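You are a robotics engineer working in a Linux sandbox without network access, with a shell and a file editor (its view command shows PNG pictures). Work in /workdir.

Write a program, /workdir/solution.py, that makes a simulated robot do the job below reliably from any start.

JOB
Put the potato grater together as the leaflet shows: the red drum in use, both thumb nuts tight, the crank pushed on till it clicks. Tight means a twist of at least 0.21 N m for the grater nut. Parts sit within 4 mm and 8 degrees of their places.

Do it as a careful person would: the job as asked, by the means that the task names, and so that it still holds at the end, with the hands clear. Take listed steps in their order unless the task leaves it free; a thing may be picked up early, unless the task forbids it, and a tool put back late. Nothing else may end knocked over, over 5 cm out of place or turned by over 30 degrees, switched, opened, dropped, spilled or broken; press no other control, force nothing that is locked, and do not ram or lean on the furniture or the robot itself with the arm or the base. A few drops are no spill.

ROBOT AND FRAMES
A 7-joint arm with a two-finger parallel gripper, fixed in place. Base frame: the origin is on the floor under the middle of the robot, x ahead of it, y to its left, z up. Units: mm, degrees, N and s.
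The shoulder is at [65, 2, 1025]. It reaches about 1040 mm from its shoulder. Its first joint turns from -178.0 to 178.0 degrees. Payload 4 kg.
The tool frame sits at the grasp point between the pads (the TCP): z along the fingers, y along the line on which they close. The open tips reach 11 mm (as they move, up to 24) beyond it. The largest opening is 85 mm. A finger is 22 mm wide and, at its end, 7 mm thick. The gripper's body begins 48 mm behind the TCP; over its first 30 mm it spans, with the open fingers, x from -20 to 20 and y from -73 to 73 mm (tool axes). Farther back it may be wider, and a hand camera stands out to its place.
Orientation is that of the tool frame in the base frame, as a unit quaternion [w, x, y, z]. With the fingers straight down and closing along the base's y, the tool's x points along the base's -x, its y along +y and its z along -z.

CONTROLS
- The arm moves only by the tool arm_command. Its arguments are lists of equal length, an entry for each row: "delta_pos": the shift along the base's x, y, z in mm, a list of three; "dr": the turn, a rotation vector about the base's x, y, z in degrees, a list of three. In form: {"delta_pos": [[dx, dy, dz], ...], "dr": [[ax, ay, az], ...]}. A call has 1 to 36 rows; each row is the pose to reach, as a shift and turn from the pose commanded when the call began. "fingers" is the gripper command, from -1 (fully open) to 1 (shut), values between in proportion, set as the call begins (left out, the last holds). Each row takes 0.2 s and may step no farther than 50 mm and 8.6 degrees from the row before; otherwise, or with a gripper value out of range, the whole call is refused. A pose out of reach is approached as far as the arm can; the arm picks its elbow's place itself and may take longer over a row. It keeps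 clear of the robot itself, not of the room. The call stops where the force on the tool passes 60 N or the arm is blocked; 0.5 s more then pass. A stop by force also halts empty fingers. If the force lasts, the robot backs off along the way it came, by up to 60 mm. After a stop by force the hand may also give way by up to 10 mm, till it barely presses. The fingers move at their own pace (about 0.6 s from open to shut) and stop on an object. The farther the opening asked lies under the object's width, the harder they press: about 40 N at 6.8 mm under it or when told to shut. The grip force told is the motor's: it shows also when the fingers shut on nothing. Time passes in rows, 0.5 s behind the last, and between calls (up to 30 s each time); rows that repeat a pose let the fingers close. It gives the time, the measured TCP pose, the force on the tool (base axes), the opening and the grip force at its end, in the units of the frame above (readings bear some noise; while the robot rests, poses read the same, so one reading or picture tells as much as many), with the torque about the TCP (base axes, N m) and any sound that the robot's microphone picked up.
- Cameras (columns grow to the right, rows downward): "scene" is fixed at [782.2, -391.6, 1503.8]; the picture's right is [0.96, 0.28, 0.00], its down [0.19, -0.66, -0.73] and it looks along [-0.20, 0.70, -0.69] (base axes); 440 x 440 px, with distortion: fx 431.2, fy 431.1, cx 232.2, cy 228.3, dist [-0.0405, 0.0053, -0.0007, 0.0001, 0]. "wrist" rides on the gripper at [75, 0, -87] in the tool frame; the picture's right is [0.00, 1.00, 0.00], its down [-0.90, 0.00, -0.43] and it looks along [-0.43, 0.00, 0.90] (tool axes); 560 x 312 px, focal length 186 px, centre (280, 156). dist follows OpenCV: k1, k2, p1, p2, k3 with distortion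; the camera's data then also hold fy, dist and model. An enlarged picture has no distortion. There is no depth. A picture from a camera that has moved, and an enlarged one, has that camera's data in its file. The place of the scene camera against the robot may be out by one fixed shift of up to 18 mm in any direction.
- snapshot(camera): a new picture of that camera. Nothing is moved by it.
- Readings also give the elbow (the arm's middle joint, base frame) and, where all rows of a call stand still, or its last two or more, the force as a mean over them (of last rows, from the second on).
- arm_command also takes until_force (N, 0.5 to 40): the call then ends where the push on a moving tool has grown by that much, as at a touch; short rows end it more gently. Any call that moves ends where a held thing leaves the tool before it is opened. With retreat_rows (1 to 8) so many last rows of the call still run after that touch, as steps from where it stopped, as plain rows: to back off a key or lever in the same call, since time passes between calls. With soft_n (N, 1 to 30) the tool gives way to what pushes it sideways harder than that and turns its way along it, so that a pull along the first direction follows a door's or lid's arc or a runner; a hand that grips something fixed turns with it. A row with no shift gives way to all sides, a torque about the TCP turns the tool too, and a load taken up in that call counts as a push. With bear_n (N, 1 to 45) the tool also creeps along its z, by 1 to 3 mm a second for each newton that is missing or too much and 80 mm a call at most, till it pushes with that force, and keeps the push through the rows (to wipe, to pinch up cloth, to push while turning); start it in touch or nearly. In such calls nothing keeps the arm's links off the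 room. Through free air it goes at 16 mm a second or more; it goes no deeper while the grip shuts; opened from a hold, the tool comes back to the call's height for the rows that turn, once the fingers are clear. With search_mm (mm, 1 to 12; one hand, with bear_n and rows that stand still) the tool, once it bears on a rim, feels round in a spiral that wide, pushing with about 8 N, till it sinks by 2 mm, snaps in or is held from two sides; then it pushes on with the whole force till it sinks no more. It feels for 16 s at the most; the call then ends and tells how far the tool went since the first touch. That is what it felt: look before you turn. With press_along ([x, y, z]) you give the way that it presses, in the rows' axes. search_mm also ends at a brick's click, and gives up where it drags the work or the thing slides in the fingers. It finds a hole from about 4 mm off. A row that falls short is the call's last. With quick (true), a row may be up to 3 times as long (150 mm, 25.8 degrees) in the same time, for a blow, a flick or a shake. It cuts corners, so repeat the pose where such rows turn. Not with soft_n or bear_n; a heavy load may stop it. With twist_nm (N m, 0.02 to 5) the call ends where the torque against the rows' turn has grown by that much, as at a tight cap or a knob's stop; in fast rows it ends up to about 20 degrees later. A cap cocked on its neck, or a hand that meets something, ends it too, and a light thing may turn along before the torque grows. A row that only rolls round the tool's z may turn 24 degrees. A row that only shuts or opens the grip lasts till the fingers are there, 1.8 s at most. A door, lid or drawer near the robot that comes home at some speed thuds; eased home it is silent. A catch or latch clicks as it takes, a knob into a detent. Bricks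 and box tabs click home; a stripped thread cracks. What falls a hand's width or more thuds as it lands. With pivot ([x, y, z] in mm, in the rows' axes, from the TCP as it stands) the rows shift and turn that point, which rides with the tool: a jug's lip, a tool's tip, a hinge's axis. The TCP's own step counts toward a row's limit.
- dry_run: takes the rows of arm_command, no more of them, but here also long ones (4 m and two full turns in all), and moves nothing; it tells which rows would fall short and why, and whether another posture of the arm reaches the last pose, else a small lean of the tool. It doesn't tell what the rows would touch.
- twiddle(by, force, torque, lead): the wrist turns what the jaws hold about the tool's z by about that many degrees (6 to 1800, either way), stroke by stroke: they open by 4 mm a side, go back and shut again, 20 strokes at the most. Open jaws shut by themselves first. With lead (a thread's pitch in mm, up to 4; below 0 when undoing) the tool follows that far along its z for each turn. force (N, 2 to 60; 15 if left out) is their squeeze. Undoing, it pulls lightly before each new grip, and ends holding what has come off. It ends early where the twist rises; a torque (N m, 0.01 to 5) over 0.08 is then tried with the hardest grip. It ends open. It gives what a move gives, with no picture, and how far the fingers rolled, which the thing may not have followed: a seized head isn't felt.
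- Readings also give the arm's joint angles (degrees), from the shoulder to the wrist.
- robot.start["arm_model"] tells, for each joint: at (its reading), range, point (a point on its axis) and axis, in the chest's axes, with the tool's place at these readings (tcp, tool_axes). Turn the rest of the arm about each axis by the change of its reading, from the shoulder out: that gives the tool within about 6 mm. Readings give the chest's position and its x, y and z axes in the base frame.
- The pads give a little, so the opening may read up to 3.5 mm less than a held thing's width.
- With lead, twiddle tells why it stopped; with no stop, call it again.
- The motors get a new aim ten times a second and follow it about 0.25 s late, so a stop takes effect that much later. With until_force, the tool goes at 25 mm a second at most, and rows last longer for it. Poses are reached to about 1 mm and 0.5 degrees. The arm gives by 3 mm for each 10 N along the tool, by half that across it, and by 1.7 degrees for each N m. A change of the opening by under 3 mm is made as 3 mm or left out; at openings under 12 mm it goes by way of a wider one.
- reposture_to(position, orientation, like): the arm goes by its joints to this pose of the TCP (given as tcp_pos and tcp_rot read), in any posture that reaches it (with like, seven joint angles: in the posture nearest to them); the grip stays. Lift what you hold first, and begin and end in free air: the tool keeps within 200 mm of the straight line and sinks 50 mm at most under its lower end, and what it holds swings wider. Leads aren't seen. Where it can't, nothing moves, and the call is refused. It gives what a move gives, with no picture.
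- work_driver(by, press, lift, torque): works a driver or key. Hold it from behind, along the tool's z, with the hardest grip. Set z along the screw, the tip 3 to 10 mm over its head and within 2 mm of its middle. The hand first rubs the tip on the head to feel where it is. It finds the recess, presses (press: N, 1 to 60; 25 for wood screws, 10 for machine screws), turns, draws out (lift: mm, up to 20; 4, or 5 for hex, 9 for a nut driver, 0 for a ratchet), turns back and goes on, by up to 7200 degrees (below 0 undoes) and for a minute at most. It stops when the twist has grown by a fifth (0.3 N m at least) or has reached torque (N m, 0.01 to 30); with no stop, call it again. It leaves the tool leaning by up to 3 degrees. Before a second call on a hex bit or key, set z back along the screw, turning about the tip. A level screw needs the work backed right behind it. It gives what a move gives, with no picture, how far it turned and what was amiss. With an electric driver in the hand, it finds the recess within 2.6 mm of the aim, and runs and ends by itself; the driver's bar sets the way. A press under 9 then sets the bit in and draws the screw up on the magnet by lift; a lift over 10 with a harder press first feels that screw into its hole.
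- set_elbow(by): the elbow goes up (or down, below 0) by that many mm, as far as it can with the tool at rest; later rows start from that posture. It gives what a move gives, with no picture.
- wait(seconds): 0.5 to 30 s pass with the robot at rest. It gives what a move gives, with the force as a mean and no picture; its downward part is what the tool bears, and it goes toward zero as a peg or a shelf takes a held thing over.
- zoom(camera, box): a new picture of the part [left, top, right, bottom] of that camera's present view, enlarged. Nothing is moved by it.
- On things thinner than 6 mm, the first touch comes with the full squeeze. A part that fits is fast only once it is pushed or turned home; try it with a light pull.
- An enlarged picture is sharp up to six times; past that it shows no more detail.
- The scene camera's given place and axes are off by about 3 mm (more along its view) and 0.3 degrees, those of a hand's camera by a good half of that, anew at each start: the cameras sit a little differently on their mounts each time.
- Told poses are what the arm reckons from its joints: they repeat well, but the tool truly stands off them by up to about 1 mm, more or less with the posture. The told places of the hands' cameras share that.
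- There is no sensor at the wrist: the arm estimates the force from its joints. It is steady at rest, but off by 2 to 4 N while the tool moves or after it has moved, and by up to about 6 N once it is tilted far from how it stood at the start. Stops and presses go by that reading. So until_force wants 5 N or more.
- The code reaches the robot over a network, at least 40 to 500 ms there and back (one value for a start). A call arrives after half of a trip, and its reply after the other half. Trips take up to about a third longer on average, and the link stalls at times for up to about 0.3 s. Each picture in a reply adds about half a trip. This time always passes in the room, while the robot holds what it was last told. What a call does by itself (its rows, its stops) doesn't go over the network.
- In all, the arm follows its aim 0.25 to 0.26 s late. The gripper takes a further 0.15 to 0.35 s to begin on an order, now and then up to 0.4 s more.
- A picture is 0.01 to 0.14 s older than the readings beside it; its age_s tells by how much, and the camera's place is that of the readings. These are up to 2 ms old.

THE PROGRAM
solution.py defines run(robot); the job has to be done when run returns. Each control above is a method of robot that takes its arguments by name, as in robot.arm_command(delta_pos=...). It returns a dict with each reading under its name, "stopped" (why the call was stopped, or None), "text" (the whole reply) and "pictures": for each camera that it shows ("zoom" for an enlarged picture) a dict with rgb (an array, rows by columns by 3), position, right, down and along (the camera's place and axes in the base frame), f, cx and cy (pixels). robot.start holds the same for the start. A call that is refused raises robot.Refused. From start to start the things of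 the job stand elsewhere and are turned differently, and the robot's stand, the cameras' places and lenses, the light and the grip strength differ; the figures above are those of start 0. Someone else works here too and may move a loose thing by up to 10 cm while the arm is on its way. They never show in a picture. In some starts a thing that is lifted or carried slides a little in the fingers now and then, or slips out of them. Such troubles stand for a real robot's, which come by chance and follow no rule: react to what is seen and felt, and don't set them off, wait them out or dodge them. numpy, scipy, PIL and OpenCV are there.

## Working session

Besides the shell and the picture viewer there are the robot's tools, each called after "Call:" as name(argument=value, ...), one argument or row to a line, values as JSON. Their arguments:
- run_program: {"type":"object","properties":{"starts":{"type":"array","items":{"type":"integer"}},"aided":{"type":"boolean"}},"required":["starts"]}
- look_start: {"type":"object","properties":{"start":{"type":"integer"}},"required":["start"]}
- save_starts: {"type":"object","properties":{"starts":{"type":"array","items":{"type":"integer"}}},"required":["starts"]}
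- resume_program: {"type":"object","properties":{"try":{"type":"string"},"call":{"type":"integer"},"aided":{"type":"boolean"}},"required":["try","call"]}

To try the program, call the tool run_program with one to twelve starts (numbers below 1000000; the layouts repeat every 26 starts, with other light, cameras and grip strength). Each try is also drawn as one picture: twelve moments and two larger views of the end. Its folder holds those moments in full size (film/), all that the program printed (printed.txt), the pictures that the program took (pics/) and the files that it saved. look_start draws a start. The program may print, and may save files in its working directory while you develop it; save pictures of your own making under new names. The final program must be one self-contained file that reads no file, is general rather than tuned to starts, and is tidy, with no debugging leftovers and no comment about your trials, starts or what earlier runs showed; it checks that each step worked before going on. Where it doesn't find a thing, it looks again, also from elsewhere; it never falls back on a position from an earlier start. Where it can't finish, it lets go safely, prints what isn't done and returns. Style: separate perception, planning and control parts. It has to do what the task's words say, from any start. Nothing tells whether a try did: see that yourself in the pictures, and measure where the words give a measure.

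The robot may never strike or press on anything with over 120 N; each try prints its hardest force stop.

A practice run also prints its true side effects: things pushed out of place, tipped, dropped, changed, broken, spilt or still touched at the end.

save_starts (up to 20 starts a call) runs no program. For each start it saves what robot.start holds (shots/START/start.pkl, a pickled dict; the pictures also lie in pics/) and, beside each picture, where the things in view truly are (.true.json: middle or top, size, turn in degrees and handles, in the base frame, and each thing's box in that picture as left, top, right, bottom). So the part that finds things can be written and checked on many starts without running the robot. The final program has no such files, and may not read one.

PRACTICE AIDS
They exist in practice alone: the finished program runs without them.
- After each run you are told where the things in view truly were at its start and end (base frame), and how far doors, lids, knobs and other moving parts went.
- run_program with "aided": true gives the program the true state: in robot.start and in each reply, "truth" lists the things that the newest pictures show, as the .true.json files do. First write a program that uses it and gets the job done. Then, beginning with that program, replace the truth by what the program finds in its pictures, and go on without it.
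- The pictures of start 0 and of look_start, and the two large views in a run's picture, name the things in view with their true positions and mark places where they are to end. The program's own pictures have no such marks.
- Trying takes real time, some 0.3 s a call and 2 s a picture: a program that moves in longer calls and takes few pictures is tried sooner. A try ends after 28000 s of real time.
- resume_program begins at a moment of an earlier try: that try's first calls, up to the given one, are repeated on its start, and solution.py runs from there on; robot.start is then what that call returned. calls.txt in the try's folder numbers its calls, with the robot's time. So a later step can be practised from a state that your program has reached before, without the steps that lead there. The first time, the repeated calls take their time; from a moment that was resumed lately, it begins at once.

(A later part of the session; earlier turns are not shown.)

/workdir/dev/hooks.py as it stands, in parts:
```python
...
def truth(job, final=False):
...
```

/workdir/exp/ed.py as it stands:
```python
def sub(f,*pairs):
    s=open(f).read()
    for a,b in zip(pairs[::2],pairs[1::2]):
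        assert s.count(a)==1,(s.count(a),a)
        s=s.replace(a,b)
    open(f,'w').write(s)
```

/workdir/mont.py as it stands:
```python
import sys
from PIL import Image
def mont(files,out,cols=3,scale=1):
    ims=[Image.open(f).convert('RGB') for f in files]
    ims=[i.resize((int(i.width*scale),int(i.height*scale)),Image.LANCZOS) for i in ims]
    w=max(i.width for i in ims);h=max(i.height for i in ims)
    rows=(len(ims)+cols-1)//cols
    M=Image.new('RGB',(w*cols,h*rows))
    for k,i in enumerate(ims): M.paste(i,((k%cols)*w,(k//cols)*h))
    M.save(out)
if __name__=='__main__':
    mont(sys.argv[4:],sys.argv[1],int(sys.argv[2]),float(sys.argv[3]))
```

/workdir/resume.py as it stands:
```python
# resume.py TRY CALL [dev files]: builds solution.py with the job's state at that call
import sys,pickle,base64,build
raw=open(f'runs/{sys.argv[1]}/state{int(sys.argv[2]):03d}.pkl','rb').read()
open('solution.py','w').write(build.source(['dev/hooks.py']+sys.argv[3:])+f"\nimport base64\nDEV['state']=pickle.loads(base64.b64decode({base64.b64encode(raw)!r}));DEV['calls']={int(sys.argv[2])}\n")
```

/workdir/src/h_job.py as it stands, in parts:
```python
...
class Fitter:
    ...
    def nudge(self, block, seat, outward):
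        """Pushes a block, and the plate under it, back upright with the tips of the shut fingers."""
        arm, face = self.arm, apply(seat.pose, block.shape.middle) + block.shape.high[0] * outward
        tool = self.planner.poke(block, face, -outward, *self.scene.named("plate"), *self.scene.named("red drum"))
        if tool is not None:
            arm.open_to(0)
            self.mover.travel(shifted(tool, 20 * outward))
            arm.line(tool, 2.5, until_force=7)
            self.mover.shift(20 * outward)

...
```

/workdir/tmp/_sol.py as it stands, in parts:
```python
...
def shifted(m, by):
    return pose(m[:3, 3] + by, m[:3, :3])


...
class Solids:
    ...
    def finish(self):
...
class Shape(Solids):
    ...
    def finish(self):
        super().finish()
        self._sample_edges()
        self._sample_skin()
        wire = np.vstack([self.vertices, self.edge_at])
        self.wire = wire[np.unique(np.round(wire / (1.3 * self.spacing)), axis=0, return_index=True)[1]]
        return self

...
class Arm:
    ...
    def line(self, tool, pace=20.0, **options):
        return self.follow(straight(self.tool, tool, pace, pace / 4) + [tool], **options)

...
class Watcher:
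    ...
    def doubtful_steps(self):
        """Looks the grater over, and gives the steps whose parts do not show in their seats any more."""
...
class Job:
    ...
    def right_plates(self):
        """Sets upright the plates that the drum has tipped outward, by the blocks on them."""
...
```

```bash
cd /workdir && cat > dev/x5.py <<'EOF'
def main(job):
    truth(job)
    job.right_plates()
    truth(job)
    job.watcher.doubtful_steps()
    job.finish()
EOF
python3 resume.py 018_start6 497 dev/x5.py && sed -n '/^\[49[0-9] /p' runs/018_start6/log.txt | cut -c1-220; grep -n "^49[5-9]\|^ *49[5-9]" runs/018_start6/calls.txt | cut -c1-200
```

```text
[490 1124s]   . arm_com 1 {'fingers': 0.26} [385.3, 286.1, 843.6] F [1.7, -1.9, -1.2] M [0.22, 0.46, 0.06] w 31.3 q [ 34  32 -10 105   8  44  78] 
[491 1126s]   . arm_com 6  [385.2, 286.5, 889.0] F [-1.1, -2.1, -1.1] M [0.15, -0.04, -0.05] w 31.3 q [ 33  28 -12 102   7  51  78] 
[492 1127s]   . arm_com 3  [397.5, 353.1, 907.3] F [-0.6, -2.0, -0.6] M [0.31, -0.08, 0.06] w 31.3 q [ 39  32 -11  90   7  59  77] 
[493 1128s]   . arm_com 1 {'fingers': -1.0} [397.6, 353.0, 907.3] F [0.0, -2.0, -0.9] M [0.3, -0.02, 0.06] w 85.2 q [ 39  32 -11  90   7  59  77] 
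[495 1132s]   . arm_com 10  [453.2, 364.1, 907.3] F [-2.9, -1.3, -1.0] M [0.25, -0.25, 0.14] w 85.2 q [45 37  4 80 -2 63 29] 
[496 1132s] MISFIT crank [-1.8  0.3  0.2]
[497 1132s] TRUTH 10 worst 5.7 baseoff [ 0.3 -0.6  0.4] plate[-2.9  0.7  0.5]t3 red drum[-2.7  0.8 -0.5]t0 block[-5.7  0.3 -0.5]t3 crank[-2.7  0.4 -0.5]t0
[497 1132s] STEP pusher
[498 1136s]   . arm_com 10  [351.1, 500.7, 901.6] F [-0.4, -2.1, -0.9] M [0.3, 0.13, 0.09] w 85.2 q [59 43 -1 69  1 68 30] 
495:495 1131.6 s arm_command
496:496 1131.8 s zoom
497:497 1132.6 s snapshot
498:498 1135.5 s arm_command
499:499 1135.7 s zoom
```

Call:
resume_program(
  try="018_start6",
  call=497,
  aided=true,
)

```text
start 6: the program ran to its end; ended at 1180 s after 27 calls; force stops 0; side effects: none; picture: runs/019_start6/film.png
truly, at the start (base frame, mm): grater base middle [513.0, 202.0, 807.0], turned 126.0 degrees; side plate middle [241.0, 326.0, 794.0], turned -52.0 degrees; bearing block middle [643.0, -158.0, 762.0], turned -102.0 degrees; fine drum middle [413.0, 276.0, 789.0], turned -135.0 degrees; side plate middle [278.0, 279.0, 794.0], turned -52.0 degrees; bearing block middle [702.0, -133.0, 762.0], turned 161.0 degrees; medium drum middle [383.0, 412.0, 811.0], turned 163.0 degrees; catch dish middle [170.0, 376.0, 765.0], turned 102.0 degrees; coarse drum middle [602.0, -60.0, 778.0], turned -138.0 degrees; feed chute middle [773.0, 96.0, 774.0], turned 42.0 degrees; potato pusher middle [351.0, 496.0, 788.0], turned 168.0 degrees; drum brush middle [344.0, 397.0, 813.0], turned -54.0 degrees; grater nut middle [714.0, -78.0, 759.0], turned -167.0 degrees; grater nut middle [900.0, 38.0, 759.0], turned 34.0 degrees; grater crank middle [677.0, 10.0, 761.0], turned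 42.0 degrees; parts board middle [716.0, 3.0, 747.0], turned -48.0 degrees
truly, at the end (base frame, mm): grater base middle [513.0, 202.0, 807.0], turned 126.0 degrees; side plate middle [517.0, 195.0, 799.0], turned 126.0 degrees; bearing block middle [518.0, 194.0, 844.0], turned -54.0 degrees; fine drum middle [431.0, 600.0, 767.0], turned 90.0 degrees; side plate middle [461.0, 271.0, 798.0], turned 126.0 degrees; bearing block middle [461.0, 272.0, 843.0], turned -54.0 degrees; medium drum middle [383.0, 412.0, 811.0], turned 163.0 degrees; catch dish middle [490.0, 234.0, 769.0], turned 127.0 degrees; coarse drum middle [484.0, 240.0, 825.0], turned 36.0 degrees; feed chute middle [490.0, 235.0, 881.0], turned 126.0 degrees; potato pusher middle [351.0, 496.0, 788.0], turned 168.0 degrees; drum brush middle [344.0, 398.0, 813.0], turned -55.0 degrees; grater nut middle [542.0, 273.0, 871.0], turned -145.0 degrees; grater nut middle [436.0, 195.0, 871.0], turned 63.0 degrees; grater crank middle [435.0, 307.0, 799.0], turned 28.0 degrees; parts board middle [716.0, 3.0, 747.0], turned -48.0 degrees
```

```bash
cd /workdir && cut -c1-260 runs/019_start6/log.txt; ls runs/019_start6
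```

```text
[498 0s] TRUTH 10 worst 5.7 baseoff [ 0.3 -0.6  0.4] plate[-2.9  0.7  0.5]t3 red drum[-2.7  0.8 -0.5]t0 block[-5.7  0.3 -0.5]t3 crank[-2.7  0.4 -0.5]t0
[499 1136s]   . arm_com 12  [633.4, 152.3, 901.2] F [-0.4, -1.6, 1.1] M [0.18, 0.07, 0.17] w 85.2 q [19 45  8 66 -6 70 42] 
[501 1140s]   . arm_com 10  [545.3, 73.8, 901.8] F [2.5, -3.6, -0.8] M [0.4, 0.44, 0.18] w 85.2 q [ 24  34  25  91 -15  59  -3] 
[502 1141s]   . set_elb 0 {'by': 120} [545.5, 74.2, 901.6] F [0.8, -1.1, -0.1] M [0.06, 0.19, 0.19] w 85.2 q [ 16  32  12  90  -7  58 -10] out of reach, approached as far as the arm can: row 1
[503 1141s] INSEAT block q0.71 e0.88 c0.41 s6.9 [-4.3  0.2  0. ] err[0.7 0.  1. ] t-0
[503 1141s] NUDGE
[504 1144s]   . arm_com 1 {'fingers': 1.0} [545.4, 74.2, 901.6] F [0.8, -1.3, -0.2] M [0.08, 0.17, 0.19] w 0.0 q [ 16  32  12  90  -7  58 -10] 
[505 1147s]   . arm_com 12  [547.1, 154.5, 858.9] F [0.4, -2.1, -1.4] M [0.56, 0.13, -0.07] w 0.0 q [  8  50  11  74 -34  80 -39] 
[506 1150s]   . arm_com 10 {'until_force': 7} [535.9, 171.2, 859.0] F [1.2, -1.7, -1.2] M [0.36, 0.25, 0.04] w 0.0 q [ 10  49  11  76 -34  78 -41] 
[507 1151s]   . arm_com 4  [547.8, 154.6, 858.7] F [-0.4, -2.5, -1.2] M [0.51, 0.12, -0.14] w 0.0 q [  8  50  11  74 -34  80 -40] 
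[508 1155s]   . arm_com 10  [567.8, 153.6, 924.9] F [-1.2, -1.5, -0.9] M [0.13, -0.08, 0.19] w 0.0 q [ 27  36  18  80 -12  66 -45] 
[509 1157s]   . arm_com 1 {'fingers': -1.0} [567.8, 153.6, 925.0] F [-1.4, -1.4, -1.1] M [0.13, -0.11, 0.19] w 85.2 q [ 27  36  18  80 -12  66 -45] 
[511 1159s]   . arm_com 6  [434.0, 111.8, 901.5] F [0.6, -0.5, 0.0] M [-0.01, 0.16, 0.17] w 85.2 q [ 36  22  26 110 -12  50 -72] 
[512 1160s]   . set_elb 0 {'by': 120} [434.1, 111.8, 901.3] F [0.5, -0.6, 0.0] M [0.0, 0.15, 0.16] w 85.2 q [ 36  22  26 110 -12  50 -72] out of reach, approached as far as the arm can: row 1
[513 1160s] INSEAT block q0.69 e0.87 c0.36 s8.7 [-1.9  0.1 -0.1] err[ 0.3 -0.5 -0.2] t0
[514 1166s]   . arm_com 17  [485.2, 393.1, 902.4] F [1.9, -3.4, -2.0] M [0.44, 0.4, 0.07] w 85.2 q [ 46  43   7  69  -5  68 -34] 
[516 1169s]   . arm_com 14  [389.0, 325.5, 918.7] F [1.8, -2.1, -1.6] M [0.36, 0.41, 0.09] w 85.2 q [ 33  29 -18  94  10  58  42] 
[517 1169s] INSEAT block q0.77 e0.82 c0.67 s8.1 [0.2 0.1 0. ] err[-0.1 -0.1  0.9] t0
[518 1169s] TRUTH 10 worst 3.0 baseoff [ 0.3 -0.6  0.4] red drum[-2.7  0.8 -0.5]t0 block[-2.9  0.7  0.5]t1 crank[-2.7  0.4 -0.5]t0
[519 1173s]   . arm_com 8  [518.8, 241.1, 1035.7] F [0.9, -2.1, -0.6] M [0.19, 0.37, 0.04] w 85.2 q [ 20  30 -14  68   7  82  51] 
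[521 1177s]   . arm_com 18  [604.9, 133.5, 993.1] F [1.3, -1.1, 0.3] M [0.11, 0.31, 0.05] w 85.2 q [ 21  37  15  64 -10  80 -43] 
[522 1177s] refit_base base q0.74 e0.80 c0.62 s11.7 moved [-0.2  0.1  0.6] [-0. -0. -0.] [0.1 0.1 0.6] z[0.0, -0.0, 1.0] x[1.0, -0.0, -0.0]
[522 1177s] FINAL plate q0.83 e0.86 c0.79 s2.7
[522 1177s] MISFIT plate [-0.2  0.4  0.9]
[522 1177s] FINAL plate q0.62 e0.85 c0.56 s1.4
[522 1177s] MISFIT plate [0.3 0.3 0.3]
[522 1177s] FINAL dish q0.69 e0.80 c0.48 s7.1
[522 1177s] MISFIT dish [-0.5  1.   0.8]
[522 1177s] FINAL red drum q0.55 e0.66 c0.35 s2.8
[522 1177s] MISFIT red drum [0.1 1.2 0.6]
[522 1177s] FINAL block q0.52 e0.69 c0.21 s6.5
[522 1177s] MISFIT block [0.1 1.8 1.1]
[522 1177s] FINAL block q0.50 e0.68 c0.16 s3.4
[522 1177s] MISFIT block [0.1 0.5 0.3]
[522 1177s] FINAL chute q0.86 e0.84 c0.89 s13.6
[522 1177s] MISFIT chute [-0.   1.1  0.3]
[522 1177s] FINAL nut q0.85 e0.93 c0.70 s11.2
[522 1177s] MISFIT nut [0.7 0.1 0.8]
[522 1177s] FINAL nut q0.81 e0.86 c0.73 s11.2
[522 1177s] MISFIT nut [0.7 0.2 0.4]
[522 1177s] FINAL crank q0.89 e0.88 c0.92 s4.0
[522 1177s] MISFIT crank [-1.9  0.3  0.1]
[522 1177s] DOUBT []
[523 1177s] TRUTH 10 worst 3.0 baseoff [ 0.1 -0.5  1. ] red drum[-2.7  0.8 -0.5]t0 block[-2.9  0.7  0.5]t1 crank[-2.7  0.5 -0.5]t0
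[524 1180s]   . arm_com 5  [604.3, 134.3, 1089.4] F [1.2, -2.0, -0.4] M [0.22, 0.27, 0.1] w 85.2 q [ 20  36  16  48 -10  97 -44] 
[524 1180s] STEP 
[524 1180s] real 1272 cpu 4
calls.txt
film
film.png
helds.pkl
log.txt
o503_inseat_block.jpg
o513_inseat_block.jpg
o517_inseat_block.jpg
o522_refit_base_base.jpg
pics
printed.txt
solution.py
state524.pkl
views.pkl
```

```bash
cd /workdir && python3 - <<'EOF'
exec(open('exp/ed.py').read())
sub('src/h_job.py','''            arm.line(tool, 2.5, until_force=7)
''','''            arm.line(shifted(tool, -self.PLAY * outward), 2.5, until_force=7)
''')
EOF
python3 build.py dev/hooks.py
```

```text
(no output)
```

Call:
run_program(
  starts=[0,1,3,28,30,34,38],
  aided=true,
)

```text
start 0: the program ran to its end; ended at 1580 s after 840 calls; force stops 0; side effects: none; picture: runs/020_start0/film.png
truly, at the start (base frame, mm): grater base middle [550.0, 334.0, 807.0], turned 133.0 degrees; side plate middle [252.0, 435.0, 794.0], turned -44.0 degrees; bearing block middle [645.0, -62.0, 749.0], turned -32.0 degrees; fine drum middle [309.0, 578.0, 818.0], turned -134.0 degrees; side plate middle [295.0, 393.0, 794.0], turned -44.0 degrees; bearing block middle [872.0, 113.0, 762.0], turned -81.0 degrees; medium drum middle [402.0, 483.0, 818.0], turned -90.0 degrees; catch dish middle [217.0, 514.0, 765.0], turned 36.0 degrees; coarse drum middle [631.0, 76.0, 778.0], turned -145.0 degrees; feed chute middle [820.0, 209.0, 774.0], turned 35.0 degrees; potato pusher middle [508.0, 531.0, 783.0], turned -35.0 degrees; drum brush middle [349.0, 521.0, 810.0], turned -44.0 degrees; grater nut middle [727.0, 51.0, 759.0], turned -36.0 degrees; grater nut middle [945.0, 129.0, 759.0], turned 123.0 degrees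; grater crank middle [714.0, 135.0, 761.0], turned 35.0 degrees
truly, at the end (base frame, mm): grater base middle [550.0, 334.0, 807.0], turned 133.0 degrees; side plate middle [554.0, 329.0, 798.0], turned 133.0 degrees; fine drum middle [632.0, 318.0, 824.0], turned -75.0 degrees; side plate middle [490.0, 398.0, 798.0], turned 133.0 degrees; bearing block middle [555.0, 328.0, 843.0], turned -47.0 degrees; medium drum middle [559.0, 251.0, 824.0], turned 36.0 degrees; catch dish middle [522.0, 364.0, 769.0], turned -47.0 degrees; coarse drum middle [514.0, 372.0, 825.0], turned 43.0 degrees; feed chute middle [521.0, 364.0, 881.0], turned -48.0 degrees; potato pusher middle [522.0, 364.0, 897.0], turned -48.0 degrees; drum brush middle [612.0, 267.0, 815.0], turned -59.0 degrees; grater nut middle [571.0, 408.0, 871.0], turned 43.0 degrees; grater nut middle [474.0, 319.0, 871.0], turned 52.0 degrees; grater crank middle [458.0, 433.0, 799.0], turned 40.0 degrees; parts board middle [752.0, 124.0, 747.0], turned -55.0 degrees; potato grater leaflet middle [703.0, 645.0, 873.0], turned -37.0 degrees
The grater is put together. The block may have shifted.

start 1: the program ran to its end; ended at 1367 s after 635 calls; force stops 0; side effects: none; picture: runs/020_start1/film.png
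truly, at the start (base frame, mm): grater base middle [385.0, -168.0, 807.0], turned 108.0 degrees; side plate middle [352.0, 94.0, 794.0], turned -80.0 degrees; bearing block middle [312.0, -570.0, 762.0], turned -46.0 degrees; fine drum middle [588.0, 143.0, 818.0], turned 89.0 degrees; side plate middle [362.0, 35.0, 794.0], turned -80.0 degrees; bearing block middle [459.0, -486.0, 762.0], turned -115.0 degrees; medium drum middle [557.0, 53.0, 818.0], turned -58.0 degrees; catch dish middle [345.0, 190.0, 765.0], turned -80.0 degrees; coarse drum middle [328.0, -430.0, 778.0], turned 180.0 degrees; feed chute middle [571.0, -514.0, 774.0], turned 162.0 degrees; potato pusher middle [465.0, 186.0, 788.0], turned -96.0 degrees; drum brush middle [482.0, 107.0, 810.0], turned -80.0 degrees; grater nut middle [374.0, -590.0, 752.0], turned 9.0 degrees; grater nut middle [458.0, -591.0, 751.0], turned 172.0 degrees; grater crank middle [431.0, -429.0, 761.0], turned 0.0 degrees; parts board middle [455.0, -460.0, 747.0], turned -90.0 degrees
truly, at the end (base frame, mm): grater base middle [385.0, -168.0, 807.0], turned 108.0 degrees; side plate middle [387.0, -175.0, 798.0], turned 108.0 degrees; bearing block middle [358.0, -86.0, 843.0], turned -72.0 degrees; fine drum middle [453.0, -217.0, 824.0], turned 167.0 degrees; side plate middle [358.0, -86.0, 798.0], turned 108.0 degrees; bearing block middle [387.0, -175.0, 843.0], turned -72.0 degrees; medium drum middle [359.0, -248.0, 824.0], turned -44.0 degrees; catch dish middle [373.0, -130.0, 769.0], turned -73.0 degrees; coarse drum middle [369.0, -120.0, 825.0], turned 18.0 degrees; feed chute middle [372.0, -130.0, 881.0], turned 108.0 degrees; potato pusher middle [373.0, -129.0, 897.0], turned -72.0 degrees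; drum brush middle [413.0, -256.0, 815.0], turned -80.0 degrees; grater nut middle [310.0, -151.0, 871.0], turned 146.0 degrees; grater nut middle [435.0, -110.0, 871.0], turned -97.0 degrees; grater crank middle [343.0, -40.0, 799.0], turned 17.0 degrees; potato grater leaflet middle [778.0, -222.0, 873.0], turned -92.0 degrees
The grater is put together.

start 3: the program ran to its end; ended at 1418 s after 696 calls; force stops 0; side effects: none; picture: runs/020_start3/film.png
truly, at the start (base frame, mm): grater base middle [494.0, -102.0, 807.0], turned -24.0 degrees; side plate middle [349.0, 152.0, 794.0], turned -87.0 degrees; bearing block middle [292.0, -490.0, 762.0], turned 171.0 degrees; fine drum middle [709.0, 203.0, 768.0], turned 158.0 degrees; side plate middle [352.0, 92.0, 794.0], turned -87.0 degrees; bearing block middle [393.0, -461.0, 762.0], turned 85.0 degrees; medium drum middle [477.0, 73.0, 818.0], turned 132.0 degrees; catch dish middle [353.0, 247.0, 765.0], turned -87.0 degrees; coarse drum middle [329.0, -380.0, 778.0], turned -180.0 degrees; feed chute middle [560.0, -380.0, 774.0], turned 0.0 degrees; potato pusher middle [468.0, 253.0, 788.0], turned -87.0 degrees; drum brush middle [479.0, 149.0, 810.0], turned -87.0 degrees; grater nut middle [490.0, -539.0, 753.0], turned -33.0 degrees; grater nut middle [600.0, -498.0, 759.0], turned -90.0 degrees; grater crank middle [431.0, -379.0, 761.0], turned 0.0 degrees; parts board middle [455.0, -410.0, 747.0], turned -90.0 degrees
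truly, at the end (base frame, mm): grater base middle [494.0, -101.0, 807.0], turned -24.0 degrees; side plate middle [487.0, -99.0, 798.0], turned 156.0 degrees; bearing block middle [573.0, -137.0, 843.0], turned 156.0 degrees; fine drum middle [411.0, -119.0, 824.0], turned 98.0 degrees; side plate middle [573.0, -137.0, 798.0], turned -24.0 degrees; bearing block middle [486.0, -98.0, 843.0], turned 156.0 degrees; medium drum middle [452.0, -27.0, 824.0], turned 12.0 degrees; catch dish middle [530.0, -117.0, 769.0], turned -24.0 degrees; coarse drum middle [539.0, -122.0, 825.0], turned -114.0 degrees; feed chute middle [530.0, -116.0, 881.0], turned 156.0 degrees; potato pusher middle [531.0, -117.0, 897.0], turned -24.0 degrees; drum brush middle [410.0, -64.0, 815.0], turned 138.0 degrees; grater nut middle [557.0, -57.0, 871.0], turned 65.0 degrees; grater nut middle [503.0, -178.0, 871.0], turned -77.0 degrees; grater crank middle [615.0, -156.0, 799.0], turned -116.0 degrees; potato grater leaflet middle [787.0, -44.0, 873.0], turned -97.0 degrees
The grater is put together.

start 28: the program ran to its end; ended at 1241 s after 663 calls; force stops 0; side effects: none; picture: runs/020_start28/film.png
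truly, at the start (base frame, mm): grater base middle [339.0, -142.0, 807.0], turned 60.0 degrees; side plate middle [309.0, 107.0, 794.0], turned -81.0 degrees; bearing block middle [228.0, -570.0, 749.0], turned 136.0 degrees; fine drum middle [470.0, 154.0, 779.0], turned 127.0 degrees; side plate middle [319.0, 48.0, 794.0], turned -81.0 degrees; bearing block middle [439.0, -569.0, 762.0], turned -120.0 degrees; medium drum middle [542.0, 105.0, 820.0], turned -81.0 degrees; catch dish middle [268.0, 180.0, 765.0], turned 27.0 degrees; coarse drum middle [286.0, -418.0, 778.0], turned 179.0 degrees; feed chute middle [518.0, -421.0, 774.0], turned -1.0 degrees; potato pusher middle [402.0, 177.0, 788.0], turned 96.0 degrees; drum brush middle [442.0, 116.0, 811.0], turned -80.0 degrees; grater nut middle [385.0, -480.0, 759.0], turned 168.0 degrees; grater nut middle [559.0, -558.0, 759.0], turned -102.0 degrees; grater crank middle [388.0, -419.0, 761.0], turned -1.0 degrees; parts board middle [412.0, -450.0, 747.0], turned -91.0 degrees
truly, at the end (base frame, mm): grater base middle [339.0, -142.0, 807.0], turned 60.0 degrees; side plate middle [336.0, -148.0, 798.0], turned -120.0 degrees; bearing block middle [383.0, -67.0, 843.0], turned 60.0 degrees; fine drum middle [348.0, -225.0, 824.0], turned 27.0 degrees; side plate middle [383.0, -67.0, 798.0], turned -120.0 degrees; bearing block middle [336.0, -148.0, 843.0], turned 60.0 degrees; medium drum middle [262.0, -176.0, 824.0], turned -110.0 degrees; catch dish middle [361.0, -106.0, 769.0], turned -120.0 degrees; coarse drum middle [365.0, -98.0, 825.0], turned -30.0 degrees; feed chute middle [359.0, -107.0, 881.0], turned 60.0 degrees; potato pusher middle [360.0, -107.0, 897.0], turned 60.0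 degrees; drum brush middle [293.0, -221.0, 815.0], turned -159.0 degrees; grater nut middle [416.0, -140.0, 871.0], turned 127.0 degrees; grater nut middle [302.0, -74.0, 871.0], turned -126.0 degrees; grater crank middle [406.0, -25.0, 799.0], turned 150.0 degrees; parts board middle [412.0, -450.0, 747.0], turned -91.0 degrees
The grater is put together.

start 30: the program ran to its end; ended at 1592 s after 789 calls; force stops 0; side effects: none; picture: runs/020_start30/film.png
truly, at the start (base frame, mm): grater base middle [460.0, -193.0, 807.0], turned 73.0 degrees; side plate middle [342.0, 61.0, 794.0], turned -90.0 degrees; bearing block middle [550.0, -644.0, 752.0], turned 122.0 degrees; fine drum middle [533.0, 306.0, 767.0], turned -161.0 degrees; side plate middle [343.0, 1.0, 794.0], turned -90.0 degrees; bearing block middle [474.0, -541.0, 762.0], turned -85.0 degrees; medium drum middle [449.0, -9.0, 818.0], turned -98.0 degrees; catch dish middle [329.0, 160.0, 765.0], turned -137.0 degrees; coarse drum middle [340.0, -482.0, 778.0], turned -179.0 degrees; feed chute middle [572.0, -479.0, 774.0], turned 1.0 degrees; potato pusher middle [467.0, 157.0, 788.0], turned -90.0 degrees; drum brush middle [472.0, 52.0, 810.0], turned -90.0 degrees; grater nut middle [412.0, -615.0, 759.0], turned 160.0 degrees; grater nut middle [627.0, -608.0, 759.0], turned 116.0 degrees; grater crank middle [443.0, -480.0, 761.0], turned 1.0 degrees; socket board middle [452.0, 92.0, 757.0], turned -90.0 degrees
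truly, at the end (base frame, mm): grater base middle [460.0, -193.0, 807.0], turned 73.0 degrees; side plate middle [458.0, -199.0, 798.0], turned -107.0 degrees; bearing block middle [486.0, -110.0, 843.0], turned -107.0 degrees; fine drum middle [489.0, -273.0, 824.0], turned -110.0 degrees; side plate middle [485.0, -110.0, 798.0], turned 73.0 degrees; bearing block middle [458.0, -200.0, 843.0], turned 73.0 degrees; medium drum middle [393.0, -243.0, 824.0], turned 40.0 degrees; catch dish middle [471.0, -154.0, 769.0], turned -107.0 degrees; coarse drum middle [475.0, -144.0, 825.0], turned -17.0 degrees; feed chute middle [471.0, -155.0, 881.0], turned 73.0 degrees; potato pusher middle [472.0, -155.0, 897.0], turned -107.0 degrees; drum brush middle [433.0, -281.0, 815.0], turned -104.0 degrees; grater nut middle [535.0, -173.0, 871.0], turned 96.0 degrees; grater nut middle [408.0, -136.0, 871.0], turned 93.0 degrees; grater crank middle [497.0, -64.0, 799.0], turned 164.0 degrees; potato grater leaflet middle [761.0, -135.0, 873.0], turned -85.0 degrees
The grater is put together.

start 34: the program ran to its end; ended at 1817 s after 881 calls; force stops 0; side effects: none; picture: runs/020_start34/film.png
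truly, at the start (base frame, mm): grater base middle [529.0, 313.0, 807.0], turned -81.0 degrees; side plate middle [215.0, 389.0, 794.0], turned -50.0 degrees; bearing block middle [735.0, -119.0, 752.0], turned 50.0 degrees; fine drum middle [229.0, 643.0, 771.0], turned -118.0 degrees; side plate middle [253.0, 343.0, 794.0], turned -50.0 degrees; bearing block middle [733.0, 46.0, 762.0], turned 37.0 degrees; medium drum middle [368.0, 516.0, 818.0], turned 137.0 degrees; catch dish middle [150.0, 435.0, 765.0], turned 167.0 degrees; coarse drum middle [601.0, -4.0, 778.0], turned -132.0 degrees; feed chute middle [754.0, 190.0, 774.0], turned -127.0 degrees; potato pusher middle [249.0, 542.0, 788.0], turned -50.0 degrees; drum brush middle [320.0, 465.0, 810.0], turned -50.0 degrees; grater nut middle [822.0, 65.0, 759.0], turned -132.0 degrees; grater nut middle [870.0, 118.0, 759.0], turned -42.0 degrees; grater crank middle [669.0, 73.0, 761.0], turned 48.0 degrees; socket board middle [279.0, 483.0, 757.0], turned -50.0 degrees
truly, at the end (base frame, mm): grater base middle [529.0, 313.0, 807.0], turned -81.0 degrees; side plate middle [528.0, 320.0, 798.0], turned -81.0 degrees; bearing block middle [543.0, 226.0, 843.0], turned 98.0 degrees; fine drum middle [469.0, 373.0, 824.0], turned 73.0 degrees; side plate middle [543.0, 227.0, 798.0], turned -81.0 degrees; bearing block middle [528.0, 320.0, 843.0], turned 99.0 degrees; medium drum middle [568.0, 387.0, 824.0], turned 152.0 degrees; catch dish middle [536.0, 273.0, 769.0], turned 99.0 degrees; coarse drum middle [537.0, 262.0, 825.0], turned 9.0 degrees; feed chute middle [536.0, 273.0, 881.0], turned -82.0 degrees; potato pusher middle [536.0, 274.0, 897.0], turned -81.0 degrees; drum brush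 middle [515.0, 403.0, 815.0], turned -49.0 degrees; grater nut middle [470.0, 263.0, 871.0], turned -139.0 degrees; grater nut middle [601.0, 283.0, 871.0], turned -20.0 degrees; grater crank middle [550.0, 179.0, 799.0], turned -174.0 degrees; potato grater leaflet middle [735.0, 534.0, 873.0], turned -54.0 degrees
The grater is put together.

start 38: the program ran to its end; ended at 2226 s after 1142 calls; force stops 0; side effects: none; picture: runs/020_start38/film.png
truly, at the start (base frame, mm): grater base middle [515.0, 180.0, 807.0], turned -158.0 degrees; side plate middle [218.0, 312.0, 794.0], turned -50.0 degrees; bearing block middle [645.0, -195.0, 749.0], turned 57.0 degrees; fine drum middle [201.0, 490.0, 777.0], turned 74.0 degrees; side plate middle [257.0, 266.0, 794.0], turned -50.0 degrees; bearing block middle [774.0, -148.0, 749.0], turned 10.0 degrees; medium drum middle [341.0, 474.0, 778.0], turned 59.0 degrees; catch dish middle [184.0, 402.0, 765.0], turned -156.0 degrees; coarse drum middle [609.0, -67.0, 778.0], turned -133.0 degrees; feed chute middle [766.0, 103.0, 774.0], turned 47.0 degrees; potato pusher middle [348.0, 305.0, 788.0], turned 25.0 degrees; drum brush middle [324.0, 388.0, 810.0], turned -50.0 degrees; grater nut middle [845.0, -16.0, 759.0], turned 147.0 degrees; grater nut middle [877.0, 32.0, 759.0], turned 7.0 degrees; grater crank middle [678.0, 9.0, 761.0], turned 47.0 degrees; parts board middle [717.0, 6.0, 747.0], turned -43.0 degrees
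truly, at the end (base frame, mm): grater base middle [515.0, 180.0, 807.0], turned -158.0 degrees; side plate middle [521.0, 183.0, 798.0], turned -158.0 degrees; bearing block middle [435.0, 147.0, 843.0], turned 23.0 degrees; fine drum middle [558.0, 252.0, 824.0], turned -153.0 degrees; side plate middle [435.0, 147.0, 798.0], turned -158.0 degrees; bearing block middle [522.0, 183.0, 843.0], turned -158.0 degrees; medium drum middle [597.0, 160.0, 824.0], turned 17.0 degrees; catch dish middle [477.0, 165.0, 769.0], turned 23.0 degrees; coarse drum middle [469.0, 161.0, 825.0], turned 113.0 degrees; feed chute middle [478.0, 165.0, 881.0], turned 23.0 degrees; potato pusher middle [478.0, 164.0, 897.0], turned -157.0 degrees; drum brush middle [600.0, 215.0, 815.0], turned -50.0 degrees; grater nut middle [503.0, 104.0, 871.0], turned -127.0 degrees; grater nut middle [453.0, 226.0, 871.0], turned 83.0 degrees; grater crank middle [391.0, 132.0, 799.0], turned 112.0 degrees; parts board middle [717.0, 6.0, 747.0], turned -43.0 degrees
The grater is put together.
```

```bash
cd /workdir; for d in runs/020_*; do echo "== $d"; grep "SETBACK\|NUDGE\|DOUBT\|INSEAT\|HOOK\|Traceback\|INTHEWAY\|SLID\|thud\|real " $d/log.txt | cut -c1-170; grep TRUTH $d/log.txt | tail -1 | cut -c1-200; done
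```

```text
== runs/020_start0
[96 135s] held plate SLID q0.84 e0.78 c0.93 s4.1 moved [-0.4 -0.  -1.5] [ 0.1 -1.3 -0. ] err[ 0.7  0.5 -2.4] t1
[126 175s]   . arm_com 31  [370.0, 458.6, 973.1] F [-0.9, -1.0, 1.0] M [0.19, -0.16, -0.06] w 0.0 q [63 37 14 69 -8 76 49] heard: thud|stopped in row 9: the held thing le
[126 175s] SETBACK the plate slipped out
[288 432s] held block SLID q0.68 e0.82 c0.70 s1.5 moved [-1.6  0.   0.8] [-0. -9.  0.] err[-0.5  1.4 -2. ] t8
[288 432s] SETBACK the block has slid in the fingers
[292 439s] held block SLID q0.72 e0.82 c0.81 s1.5 moved [-2.4 -0.   1.5] [ 0. -7. -0.] err[-0.7  0.9 -1.2] t-7
[597 1212s] INSEAT crank q0.87 e0.86 c0.89 s6.8 [ 0.1 -0.2  2.1] err[0.  0.6 1. ] t0
[602 1221s] INSEAT block q0.73 e0.88 c0.45 s8.4 [ 0.5 -0.6  0.1] err[1.3 0.5 1.1] t0
[607 1231s] INSEAT block q0.89 e0.90 c0.86 s7.3 [0.1 0.6 0.1] err[-0.6  1.2  1.2] t0
[622 1251s] held pusher SLID q0.70 e0.64 c0.81 s4.3 moved [-4.   0.2  5.1] [-0.1 -4.6  0.1] err[-2.3  1.3  2.9] t5
[625 1255s] SETBACK the pusher has slid in the fingers
[751 1434s] SETBACK stopped in row 4: the held thing left the tool; the commanded pose is now the measured one
[753 1437s] SETBACK the yellow drum slipped out
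[754 1442s] SETBACK the yellow drum slipped out
[776 1472s] held yellow drum SLID q0.84 e0.79 c0.91 s6.0 moved [ 1.4 -0.   2.5] [ 0.1 -1.6  0.1] err[-0.3  0.6 -2.3] t-0
[787 1505s] SETBACK the yellow drum does not go in
[791 1509s] held yellow drum SLID q0.82 e0.76 c0.92 s6.0 moved [-3.3 -0.2  4.8] [ 0.  -2.1  0. ] err[ 0.3  1.2 -1.3] t0
[838 1578s] DOUBT ['block']
[840 1580s] real 1994 cpu 121
[839 1578s] TRUTH 14 worst 2.0 baseoff [-1.2 -0.6  1.1] red drum[ 1.8  0.7 -0.5]t0
== runs/020_start1
[95 144s] held plate SLID q0.90 e0.91 c0.89 s4.7 moved [ 0.1 -0.4  4.3] [-0.   0.2  0. ] err[-0.4 -0.3 -0.3] t-1
[402 813s] held nut SLID q0.77 e0.80 c0.72 s7.8 moved [-0.6 -0.9  1.4] [-0.   0.1 -0. ] err[ 0.2 -0.7  1.1] t0
[485 1115s] INSEAT crank q0.88 e0.88 c0.89 s5.3 [ 0.3 -0.2  0.6] err[-0.1  0.   0.7] t0
[489 1123s] INSEAT block q0.68 e0.89 c0.29 s6.9 [-0.7  0.8  0.1] err[0.6 0.1 1.1] t1
[493 1132s] INSEAT block q0.85 e0.91 c0.75 s7.4 [-0.8 -0.  -0.1] err[ 0.8 -0.1  0.9] t0
[633 1364s] DOUBT []
[635 1367s] real 1730 cpu 95
[634 1364s] TRUTH 14 worst 1.7 baseoff [-0.8 -0.3  0.6] 
== runs/020_start28
[199 262s] held red drum SLID q0.72 e0.66 c0.84 s5.2 moved [ 0.6 -0.2  1.6] [-0.   0.1 -0.1] err[-0.9 -0.7  1. ] t-0
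[366 483s] SETBACK the nut has been moved
[419 722s] SETBACK the nut has been moved
[507 1015s] INSEAT crank q0.82 e0.80 c0.87 s6.9 [ 0.2 -0.1  1.3] err[1.1 0.1 0.6] t0
[511 1022s] INSEAT block q0.65 e0.82 c0.34 s8.8 [-0.  -0.2  0. ] err[0.4 0.2 0.8] t0
[515 1028s] INSEAT block q0.80 e0.89 c0.61 s8.4 [ 0.  -0.8  0. ] err[ 0.9 -0.1  0.8] t0
[538 1061s] held pusher SLID q0.78 e0.72 c0.90 s5.6 moved [-0.8 -0.5 -0. ] [ 0.2 -1.3 -0.1] err[-0.2  0.3 -0.1] t-1
[661 1239s] DOUBT []
[663 1241s] real 1682 cpu 99
[662 1239s] TRUTH 14 worst 2.1 baseoff [ 0.1 -0.4  0.5] dish[ 1.7 -1.2  0.1]t0
== runs/020_start3
[94 137s] held plate SLID q0.82 e0.82 c0.80 s4.0 moved [-0.4 -0.4 -1.6] [-0.  -1.2 -0. ] err[ 0.8 -0.3 -2.5] t1
[232 362s] SETBACK the fingers did not close on the block
[516 1123s] INSEAT crank q0.87 e0.85 c0.90 s6.9 [ 0.4 -0.9  0.2] err[-0.1  1.   1.2] t0
[522 1133s] INSEAT block q0.67 e0.88 c0.29 s8.0 [-0.6 -1.   0. ] err[0.5 0.2 1.6] t1
[526 1140s] INSEAT block q0.86 e0.91 c0.78 s7.1 [ 0.2 -0.3 -0. ] err[-0.   1.3  1.5] t0
[672 1381s] held yellow drum SLID q0.84 e0.83 c0.87 s3.8 moved [ 1.6 -0.  -1. ] [-0.  -0.8 -0. ] err[ 0.6  0.6 -2.3] t1
[694 1415s] DOUBT []
[696 1418s] real 1804 cpu 99
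[695 1415s] TRUTH 14 worst 2.1 baseoff [-0.2  0.9  1.1] block[-2.  -0.5 -0.5]t0
== runs/020_start30
[131 208s] held plate SLID q0.84 e0.81 c0.89 s4.1 moved [-0.3 -0.  -0.8] [-0.1 -1.1  0. ] err[ 2. -1. -2.] t1
[160 252s] held dish SLID q0.74 e0.64 c0.91 s3.7 moved [-5.4  0.2 -7.4] [ 0.  -6.3  0.1] err[-3.2 -1.3 -7.8] t174
[165 264s] SETBACK the dish has slid in the fingers
[169 269s] SETBACK the dish has slid in the fingers
[175 276s] SETBACK the dish has slid in the fingers
[179 286s] SETBACK the dish has slid in the fingers
[283 439s] held block SLID q0.80 e0.87 c0.65 s7.2 moved [-0.5 -0.1  3.9] [ 0.  -3.2 -0. ] err[-0.5  0.3 -1.1] t1
[314 486s] held block SLID q0.72 e0.73 c0.71 s7.0 moved [ 1.4  0.1 -5.9] [ 0.  -0.1 -0. ] err[ 3.2  1.4 -6.4] t0
[505 1163s] INTHEWAY ['blue drum']
[520 1197s] SETBACK stopped in row 4: the held thing left the tool; the commanded pose is now the measured one
[525 1208s] held blue drum SLID q0.56 e0.45 c0.76 s4.8 moved [ 0.9 -0.1 29.4] [ 0.1  2.5 -0. ] err[-1.3  0.8 -8.4] t2
[526 1208s] SETBACK the blue drum has slid in the fingers
[529 1213s] SETBACK the blue drum slipped out
[550 1252s] SETBACK the crank slipped out
[577 1297s] SETBACK the base is not where it was
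[582 1302s] SETBACK the base is not where it was
[638 1364s] INSEAT crank q0.77 e0.73 c0.86 s6.9 [0.3 1.9 1.7] err[-0.7 -0.3  0.7] t0
[643 1373s] INSEAT block q0.63 e0.72 c0.45 s8.3 [ 0.4 -0.7 -0.2] err[-0.2 -1.3  0.8] t1
[647 1380s] INSEAT block q0.80 e0.79 c0.81 s6.2 [-0.9  0.9 -0. ] err[-1.7  0.7  1. ] t0
[787 1590s] DOUBT []
[789 1592s] real 2049 cpu 116
[788 1590s] TRUTH 14 worst 3.4 baseoff [-0.4 -0.8  0.1] crank[ 0.7  3.3 -0.5]t0
== runs/020_start34
[122 195s] held plate SLID q0.79 e0.78 c0.82 s5.2 moved [0.2 0.  6.3] [-0.  -0.4 -0. ] err[-0.6  0.5 -1. ] t1
[123 195s] SETBACK the plate has slid in the fingers
[157 248s] SETBACK the fingers did not close on the dish
[197 319s] SETBACK there is no way to take the dish
[275 452s] held red drum SLID q0.65 e0.60 c0.73 s6.5 moved [ 4.4  0.1 16.1] [0.  0.2 0. ] err[-3.7 -0.3  0.4] t-0
[276 455s] SETBACK stopped in row 7: the held thing left the tool; the commanded pose is now the measured one
[399 663s] held block SLID q0.56 e0.62 c0.46 s4.1 moved [ 2.5  0.3 -5.8] [ -0.  -26.3   0.1] err[ 1.6  0.  -7.3] t24
[399 663s] SETBACK the block has slid in the fingers
[405 680s] SETBACK the block has slid in the fingers
[411 698s] SETBACK the block has slid in the fingers
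[417 713s] held block SLID q0.85 e0.96 c0.63 s2.8 moved [-0.1 -0.2  2.3] [ 0.  -5.3  0. ] err[-0.4 -0.5 -0.9] t0
[417 713s] SETBACK the block has slid in the fingers
[700 1506s] INSEAT crank q0.87 e0.85 c0.90 s6.8 [0.4 0.3 2.5] err[-0.4  0.   1.1] t0
[715 1530s] INSEAT crank q0.89 e0.87 c0.91 s6.1 [-0.1  0.3  3. ] err[-0.3 -0.2  0.5] t-0
[732 1561s] INSEAT crank q0.86 e0.86 c0.87 s5.8 [-0.2  0.3  2.8] err[-0.7 -0.2  0.6] t-0
[737 1571s] INSEAT block q0.61 e0.86 c0.14 s6.4 [ 1.7 -0.3 -0. ] err[ 0.9 -0.3  0.4] t2
[741 1579s] INSEAT block q0.78 e0.85 c0.63 s7.8 [1.2 0.3 0.1] err[-0.8 -0.4  0.5] t0
[879 1814s] DOUBT []
[881 1817s] real 2247 cpu 127
[880 1814s] TRUTH 14 worst 2.3 baseoff [0.  0.5 1. ] crank[ 2.1  0.7 -0.5]t0
== runs/020_start38
[88 137s] held plate SLID q0.89 e0.86 c0.94 s5.3 moved [-0.4 -0.1  9.5] [ 0.1 -0.9  0. ] err[ 0.1  0.5 -0.3] t1
[166 264s] held dish SLID q0.67 e0.55 c0.89 s5.7 moved [-0.6 -0.1  3.5] [  0.  -14.6   0. ] err[-1.5  0.   3.3] t14
[167 264s] SETBACK the dish has slid in the fingers
[327 543s] SETBACK the arm fell short
[331 548s] SETBACK reposture_to was refused: it found no way there; nothing moved
[353 590s] SETBACK the arm fell short
[397 684s] held block SLID q0.84 e0.92 c0.69 s5.1 moved [-1.  -0.  -0.9] [-0.1 -0.1  0.1] err[ 0.4  0.4 -1.2] t0
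[398 686s] SETBACK the block slipped out
[506 868s] SETBACK the block slipped out
[615 1051s] held block SLID q0.69 e0.70 c0.67 s7.2 moved [-4.5 -0.  14. ] [ 0.  -0.9 -0. ] err[-8.8  0.4 16. ] t-24
[616 1051s] SETBACK the block has slid in the fingers
[693 1162s] held chute SLID q0.78 e0.74 c0.86 s11.7 moved [-0.6  0.   2.5] [-0.1 -0.3  0.1] err[ 0.3 -0.3 -1.2] t0
[921 1830s] INSEAT crank q0.80 e0.77 c0.85 s5.5 [ 0.2 -2.2 -0.1] err[-0.4  0.4  0.5] t0
[925 1836s] INSEAT block q0.62 e0.87 c0.16 s8.5 [-0.2 -0.1  0. ] err[ 0.3 -0.5  0.7] t1
[931 1846s] INSEAT block q0.72 e0.81 c0.55 s9.0 [-0.2 -0.1  0.2] err[0.2 0.1 0.9] t1
[1014 1980s] held blue drum SLID q0.77 e0.71 c0.87 s2.2 moved [-4.3  0.1  7.8] [-0.1 -0.4  0.1] err[-5.3  0.2  7.4] t-0
[1024 2013s] SETBACK the blue drum does not go in
[1036 2042s] SETBACK the blue drum does not go in
[1048 2072s] SETBACK the blue drum does not go in
[1054 2082s] SETBACK the blue drum has slid in the fingers
[1087 2134s] held blue drum SLID q0.61 e0.67 c0.49 s3.3 moved [4.3 0.  2.4] [ 0.  -0.  -0.1] err[ 0.7 -0.8 -0.6] t0
[1140 2223s] DOUBT []
[1142 2226s] real 2740 cpu 153
[1141 2223s] TRUTH 14 worst 3.0 baseoff [-0.1  1.3  0.9] crank[-0.6 -2.9 -0.5]t0
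```

View /workdir/runs/020_start0/film.png

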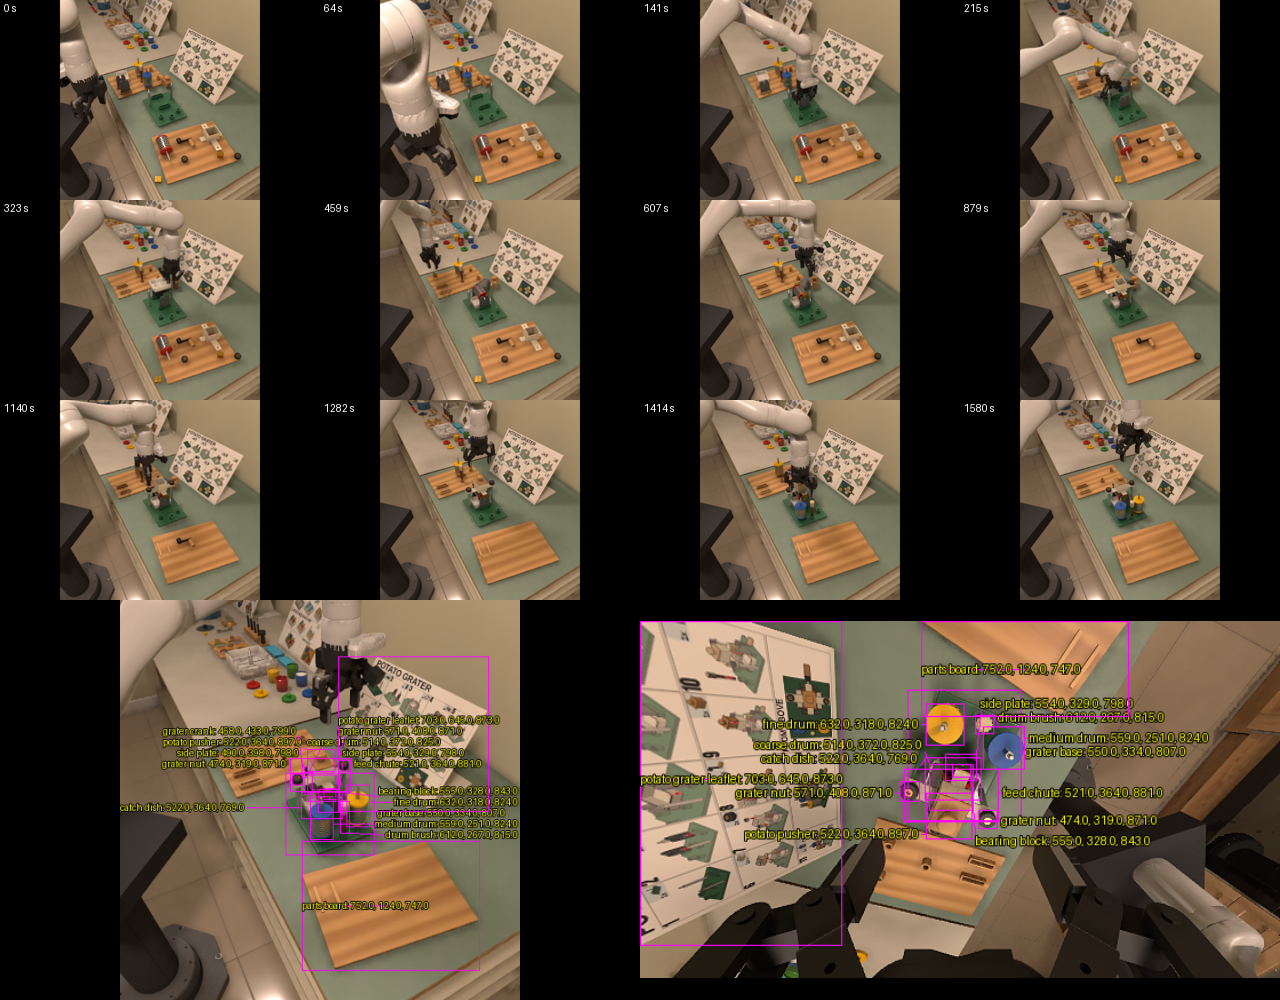

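```bash
cd /workdir && python3 mont.py tmp/m.png 3 0.75 runs/020_start30/o160_held_dish.jpg runs/020_start30/o314_held_block.jpg runs/020_start34/o399_held_block.jpg runs/020_start38/o166_held_dish.jpg runs/020_start38/o615_held_block.jpg runs/020_start38/o1014_held_bluedrum.jpg runs/020_start0/o622_held_pusher.jpg runs/020_start0/o288_held_block.jpg runs/020_start30/o525_held_bluedrum.jpg; grep -n "held " runs/020_start38/log.txt | sed -n '/\[6[01][0-9] \|\[10[0-9][0-9] \|\[16[0-9] /p' | cut -c1-170
```

```text
113:[160 259s] held dish  q0.82 e0.80 c0.86 s7.1 moved [-0.2  0.1 -0.2] [-0.  -0.2 -0.1] err[-0.2 -0.3  0.1] t0
116:[163 261s] held dish  q0.83 e0.80 c0.88 s7.1 moved [-0.2  0.1 -0.1] [-0.  -0.2 -0.1] err[-0.3 -0.4  0.3] t0
119:[166 264s] held dish SLID q0.67 e0.55 c0.89 s5.7 moved [-0.6 -0.1  3.5] [  0.  -14.6   0. ] err[-1.5  0.   3.3] t14
593:[610 1046s] held block  q0.59 e0.61 c0.55 s7.3 moved [-0.1 -0.1  0.5] [ 0. -1. -0.] err[-4.9 -0.5  3.1] t27
595:[612 1049s] held block  q0.64 e0.60 c0.72 s7.1 moved [-0.3  0.1  1.4] [-0.  -0.7  0. ] err[-5.6 -0.1  3.7] t-24
598:[615 1051s] held block SLID q0.69 e0.70 c0.67 s7.2 moved [-4.5 -0.  14. ] [ 0.  -0.9 -0. ] err[-8.8  0.4 16. ] t-24
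986:[1014 1980s] held blue drum SLID q0.77 e0.71 c0.87 s2.2 moved [-4.3  0.1  7.8] [-0.1 -0.4  0.1] err[-5.3  0.2  7.4] t-0
989:[1016 1987s] held blue drum  q0.67 e0.80 c0.42 s2.2 moved [-4.3  0.   7.8] [-0.1 -0.4  0.2] err[-5.1  0.1  8.1] t-1
992:[1019 1990s] held blue drum  q0.69 e0.81 c0.47 s2.2 moved [-4.6  0.   7.6] [-0.1 -0.4  0.2] err[-4.6 -0.6  7.8] t-1
1002:[1028 2017s] held blue drum  q0.65 e0.76 c0.44 s2.2 moved [-5.   0.   7.4] [-0.1 -0.2  0.2] err[-4.8 -0.1  7.9] t-1
1005:[1031 2019s] held blue drum  q0.65 e0.78 c0.42 s2.2 moved [-4.9  0.   7.5] [-0.1 -0.3  0.2] err[-4.5  0.2  7.4] t-1
1015:[1040 2046s] held blue drum  q0.68 e0.77 c0.52 s2.2 moved [-5.3  0.1  7.3] [-0.1 -0.2  0.2] err[-4.9 -0.1  7.5] t-1
1018:[1043 2049s] held blue drum  q0.69 e0.76 c0.57 s2.2 moved [-4.9  0.   7.5] [-0.1 -0.3  0.1] err[-5.   0.5  7.3] t-1
1030:[1053 2082s] held blue drum  q0.67 e0.62 c0.77 s2.3 moved [-0.2  0.   0.1] [-0.   0.4  0. ] err[ 0.8 -0.2 -0. ] t-0
1038:[1059 2089s] held blue drum  q0.66 e0.60 c0.78 s2.3 moved [-0.1  0.   0.1] [-0.   0.2  0. ] err[ 0.2 -0.1 -0.3] t-1
1041:[1062 2092s] held blue drum  q0.76 e0.75 c0.79 s2.3 moved [-0.1  0.1 -0. ] [-0.   0.2  0.1] err[ 0.2  0.4 -0.1] t-1
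1064:[1084 2126s] held blue drum  q0.67 e0.72 c0.57 s2.6 moved [-0.1  0.   0.1] [-0.  0.  0.] err[ 0.3 -0.4  0.1] t0
1067:[1087 2134s] held blue drum SLID q0.61 e0.67 c0.49 s3.3 moved [4.3 0.  2.4] [ 0.  -0.  -0.1] err[ 0.7 -0.8 -0.6] t0
1070:[1090 2136s] held blue drum  q0.62 e0.68 c0.50 s3.3 moved [4.1 0.1 2.3] [ 0.   0.  -0.1] err[ 0.5 -0.7 -1. ] t0
```

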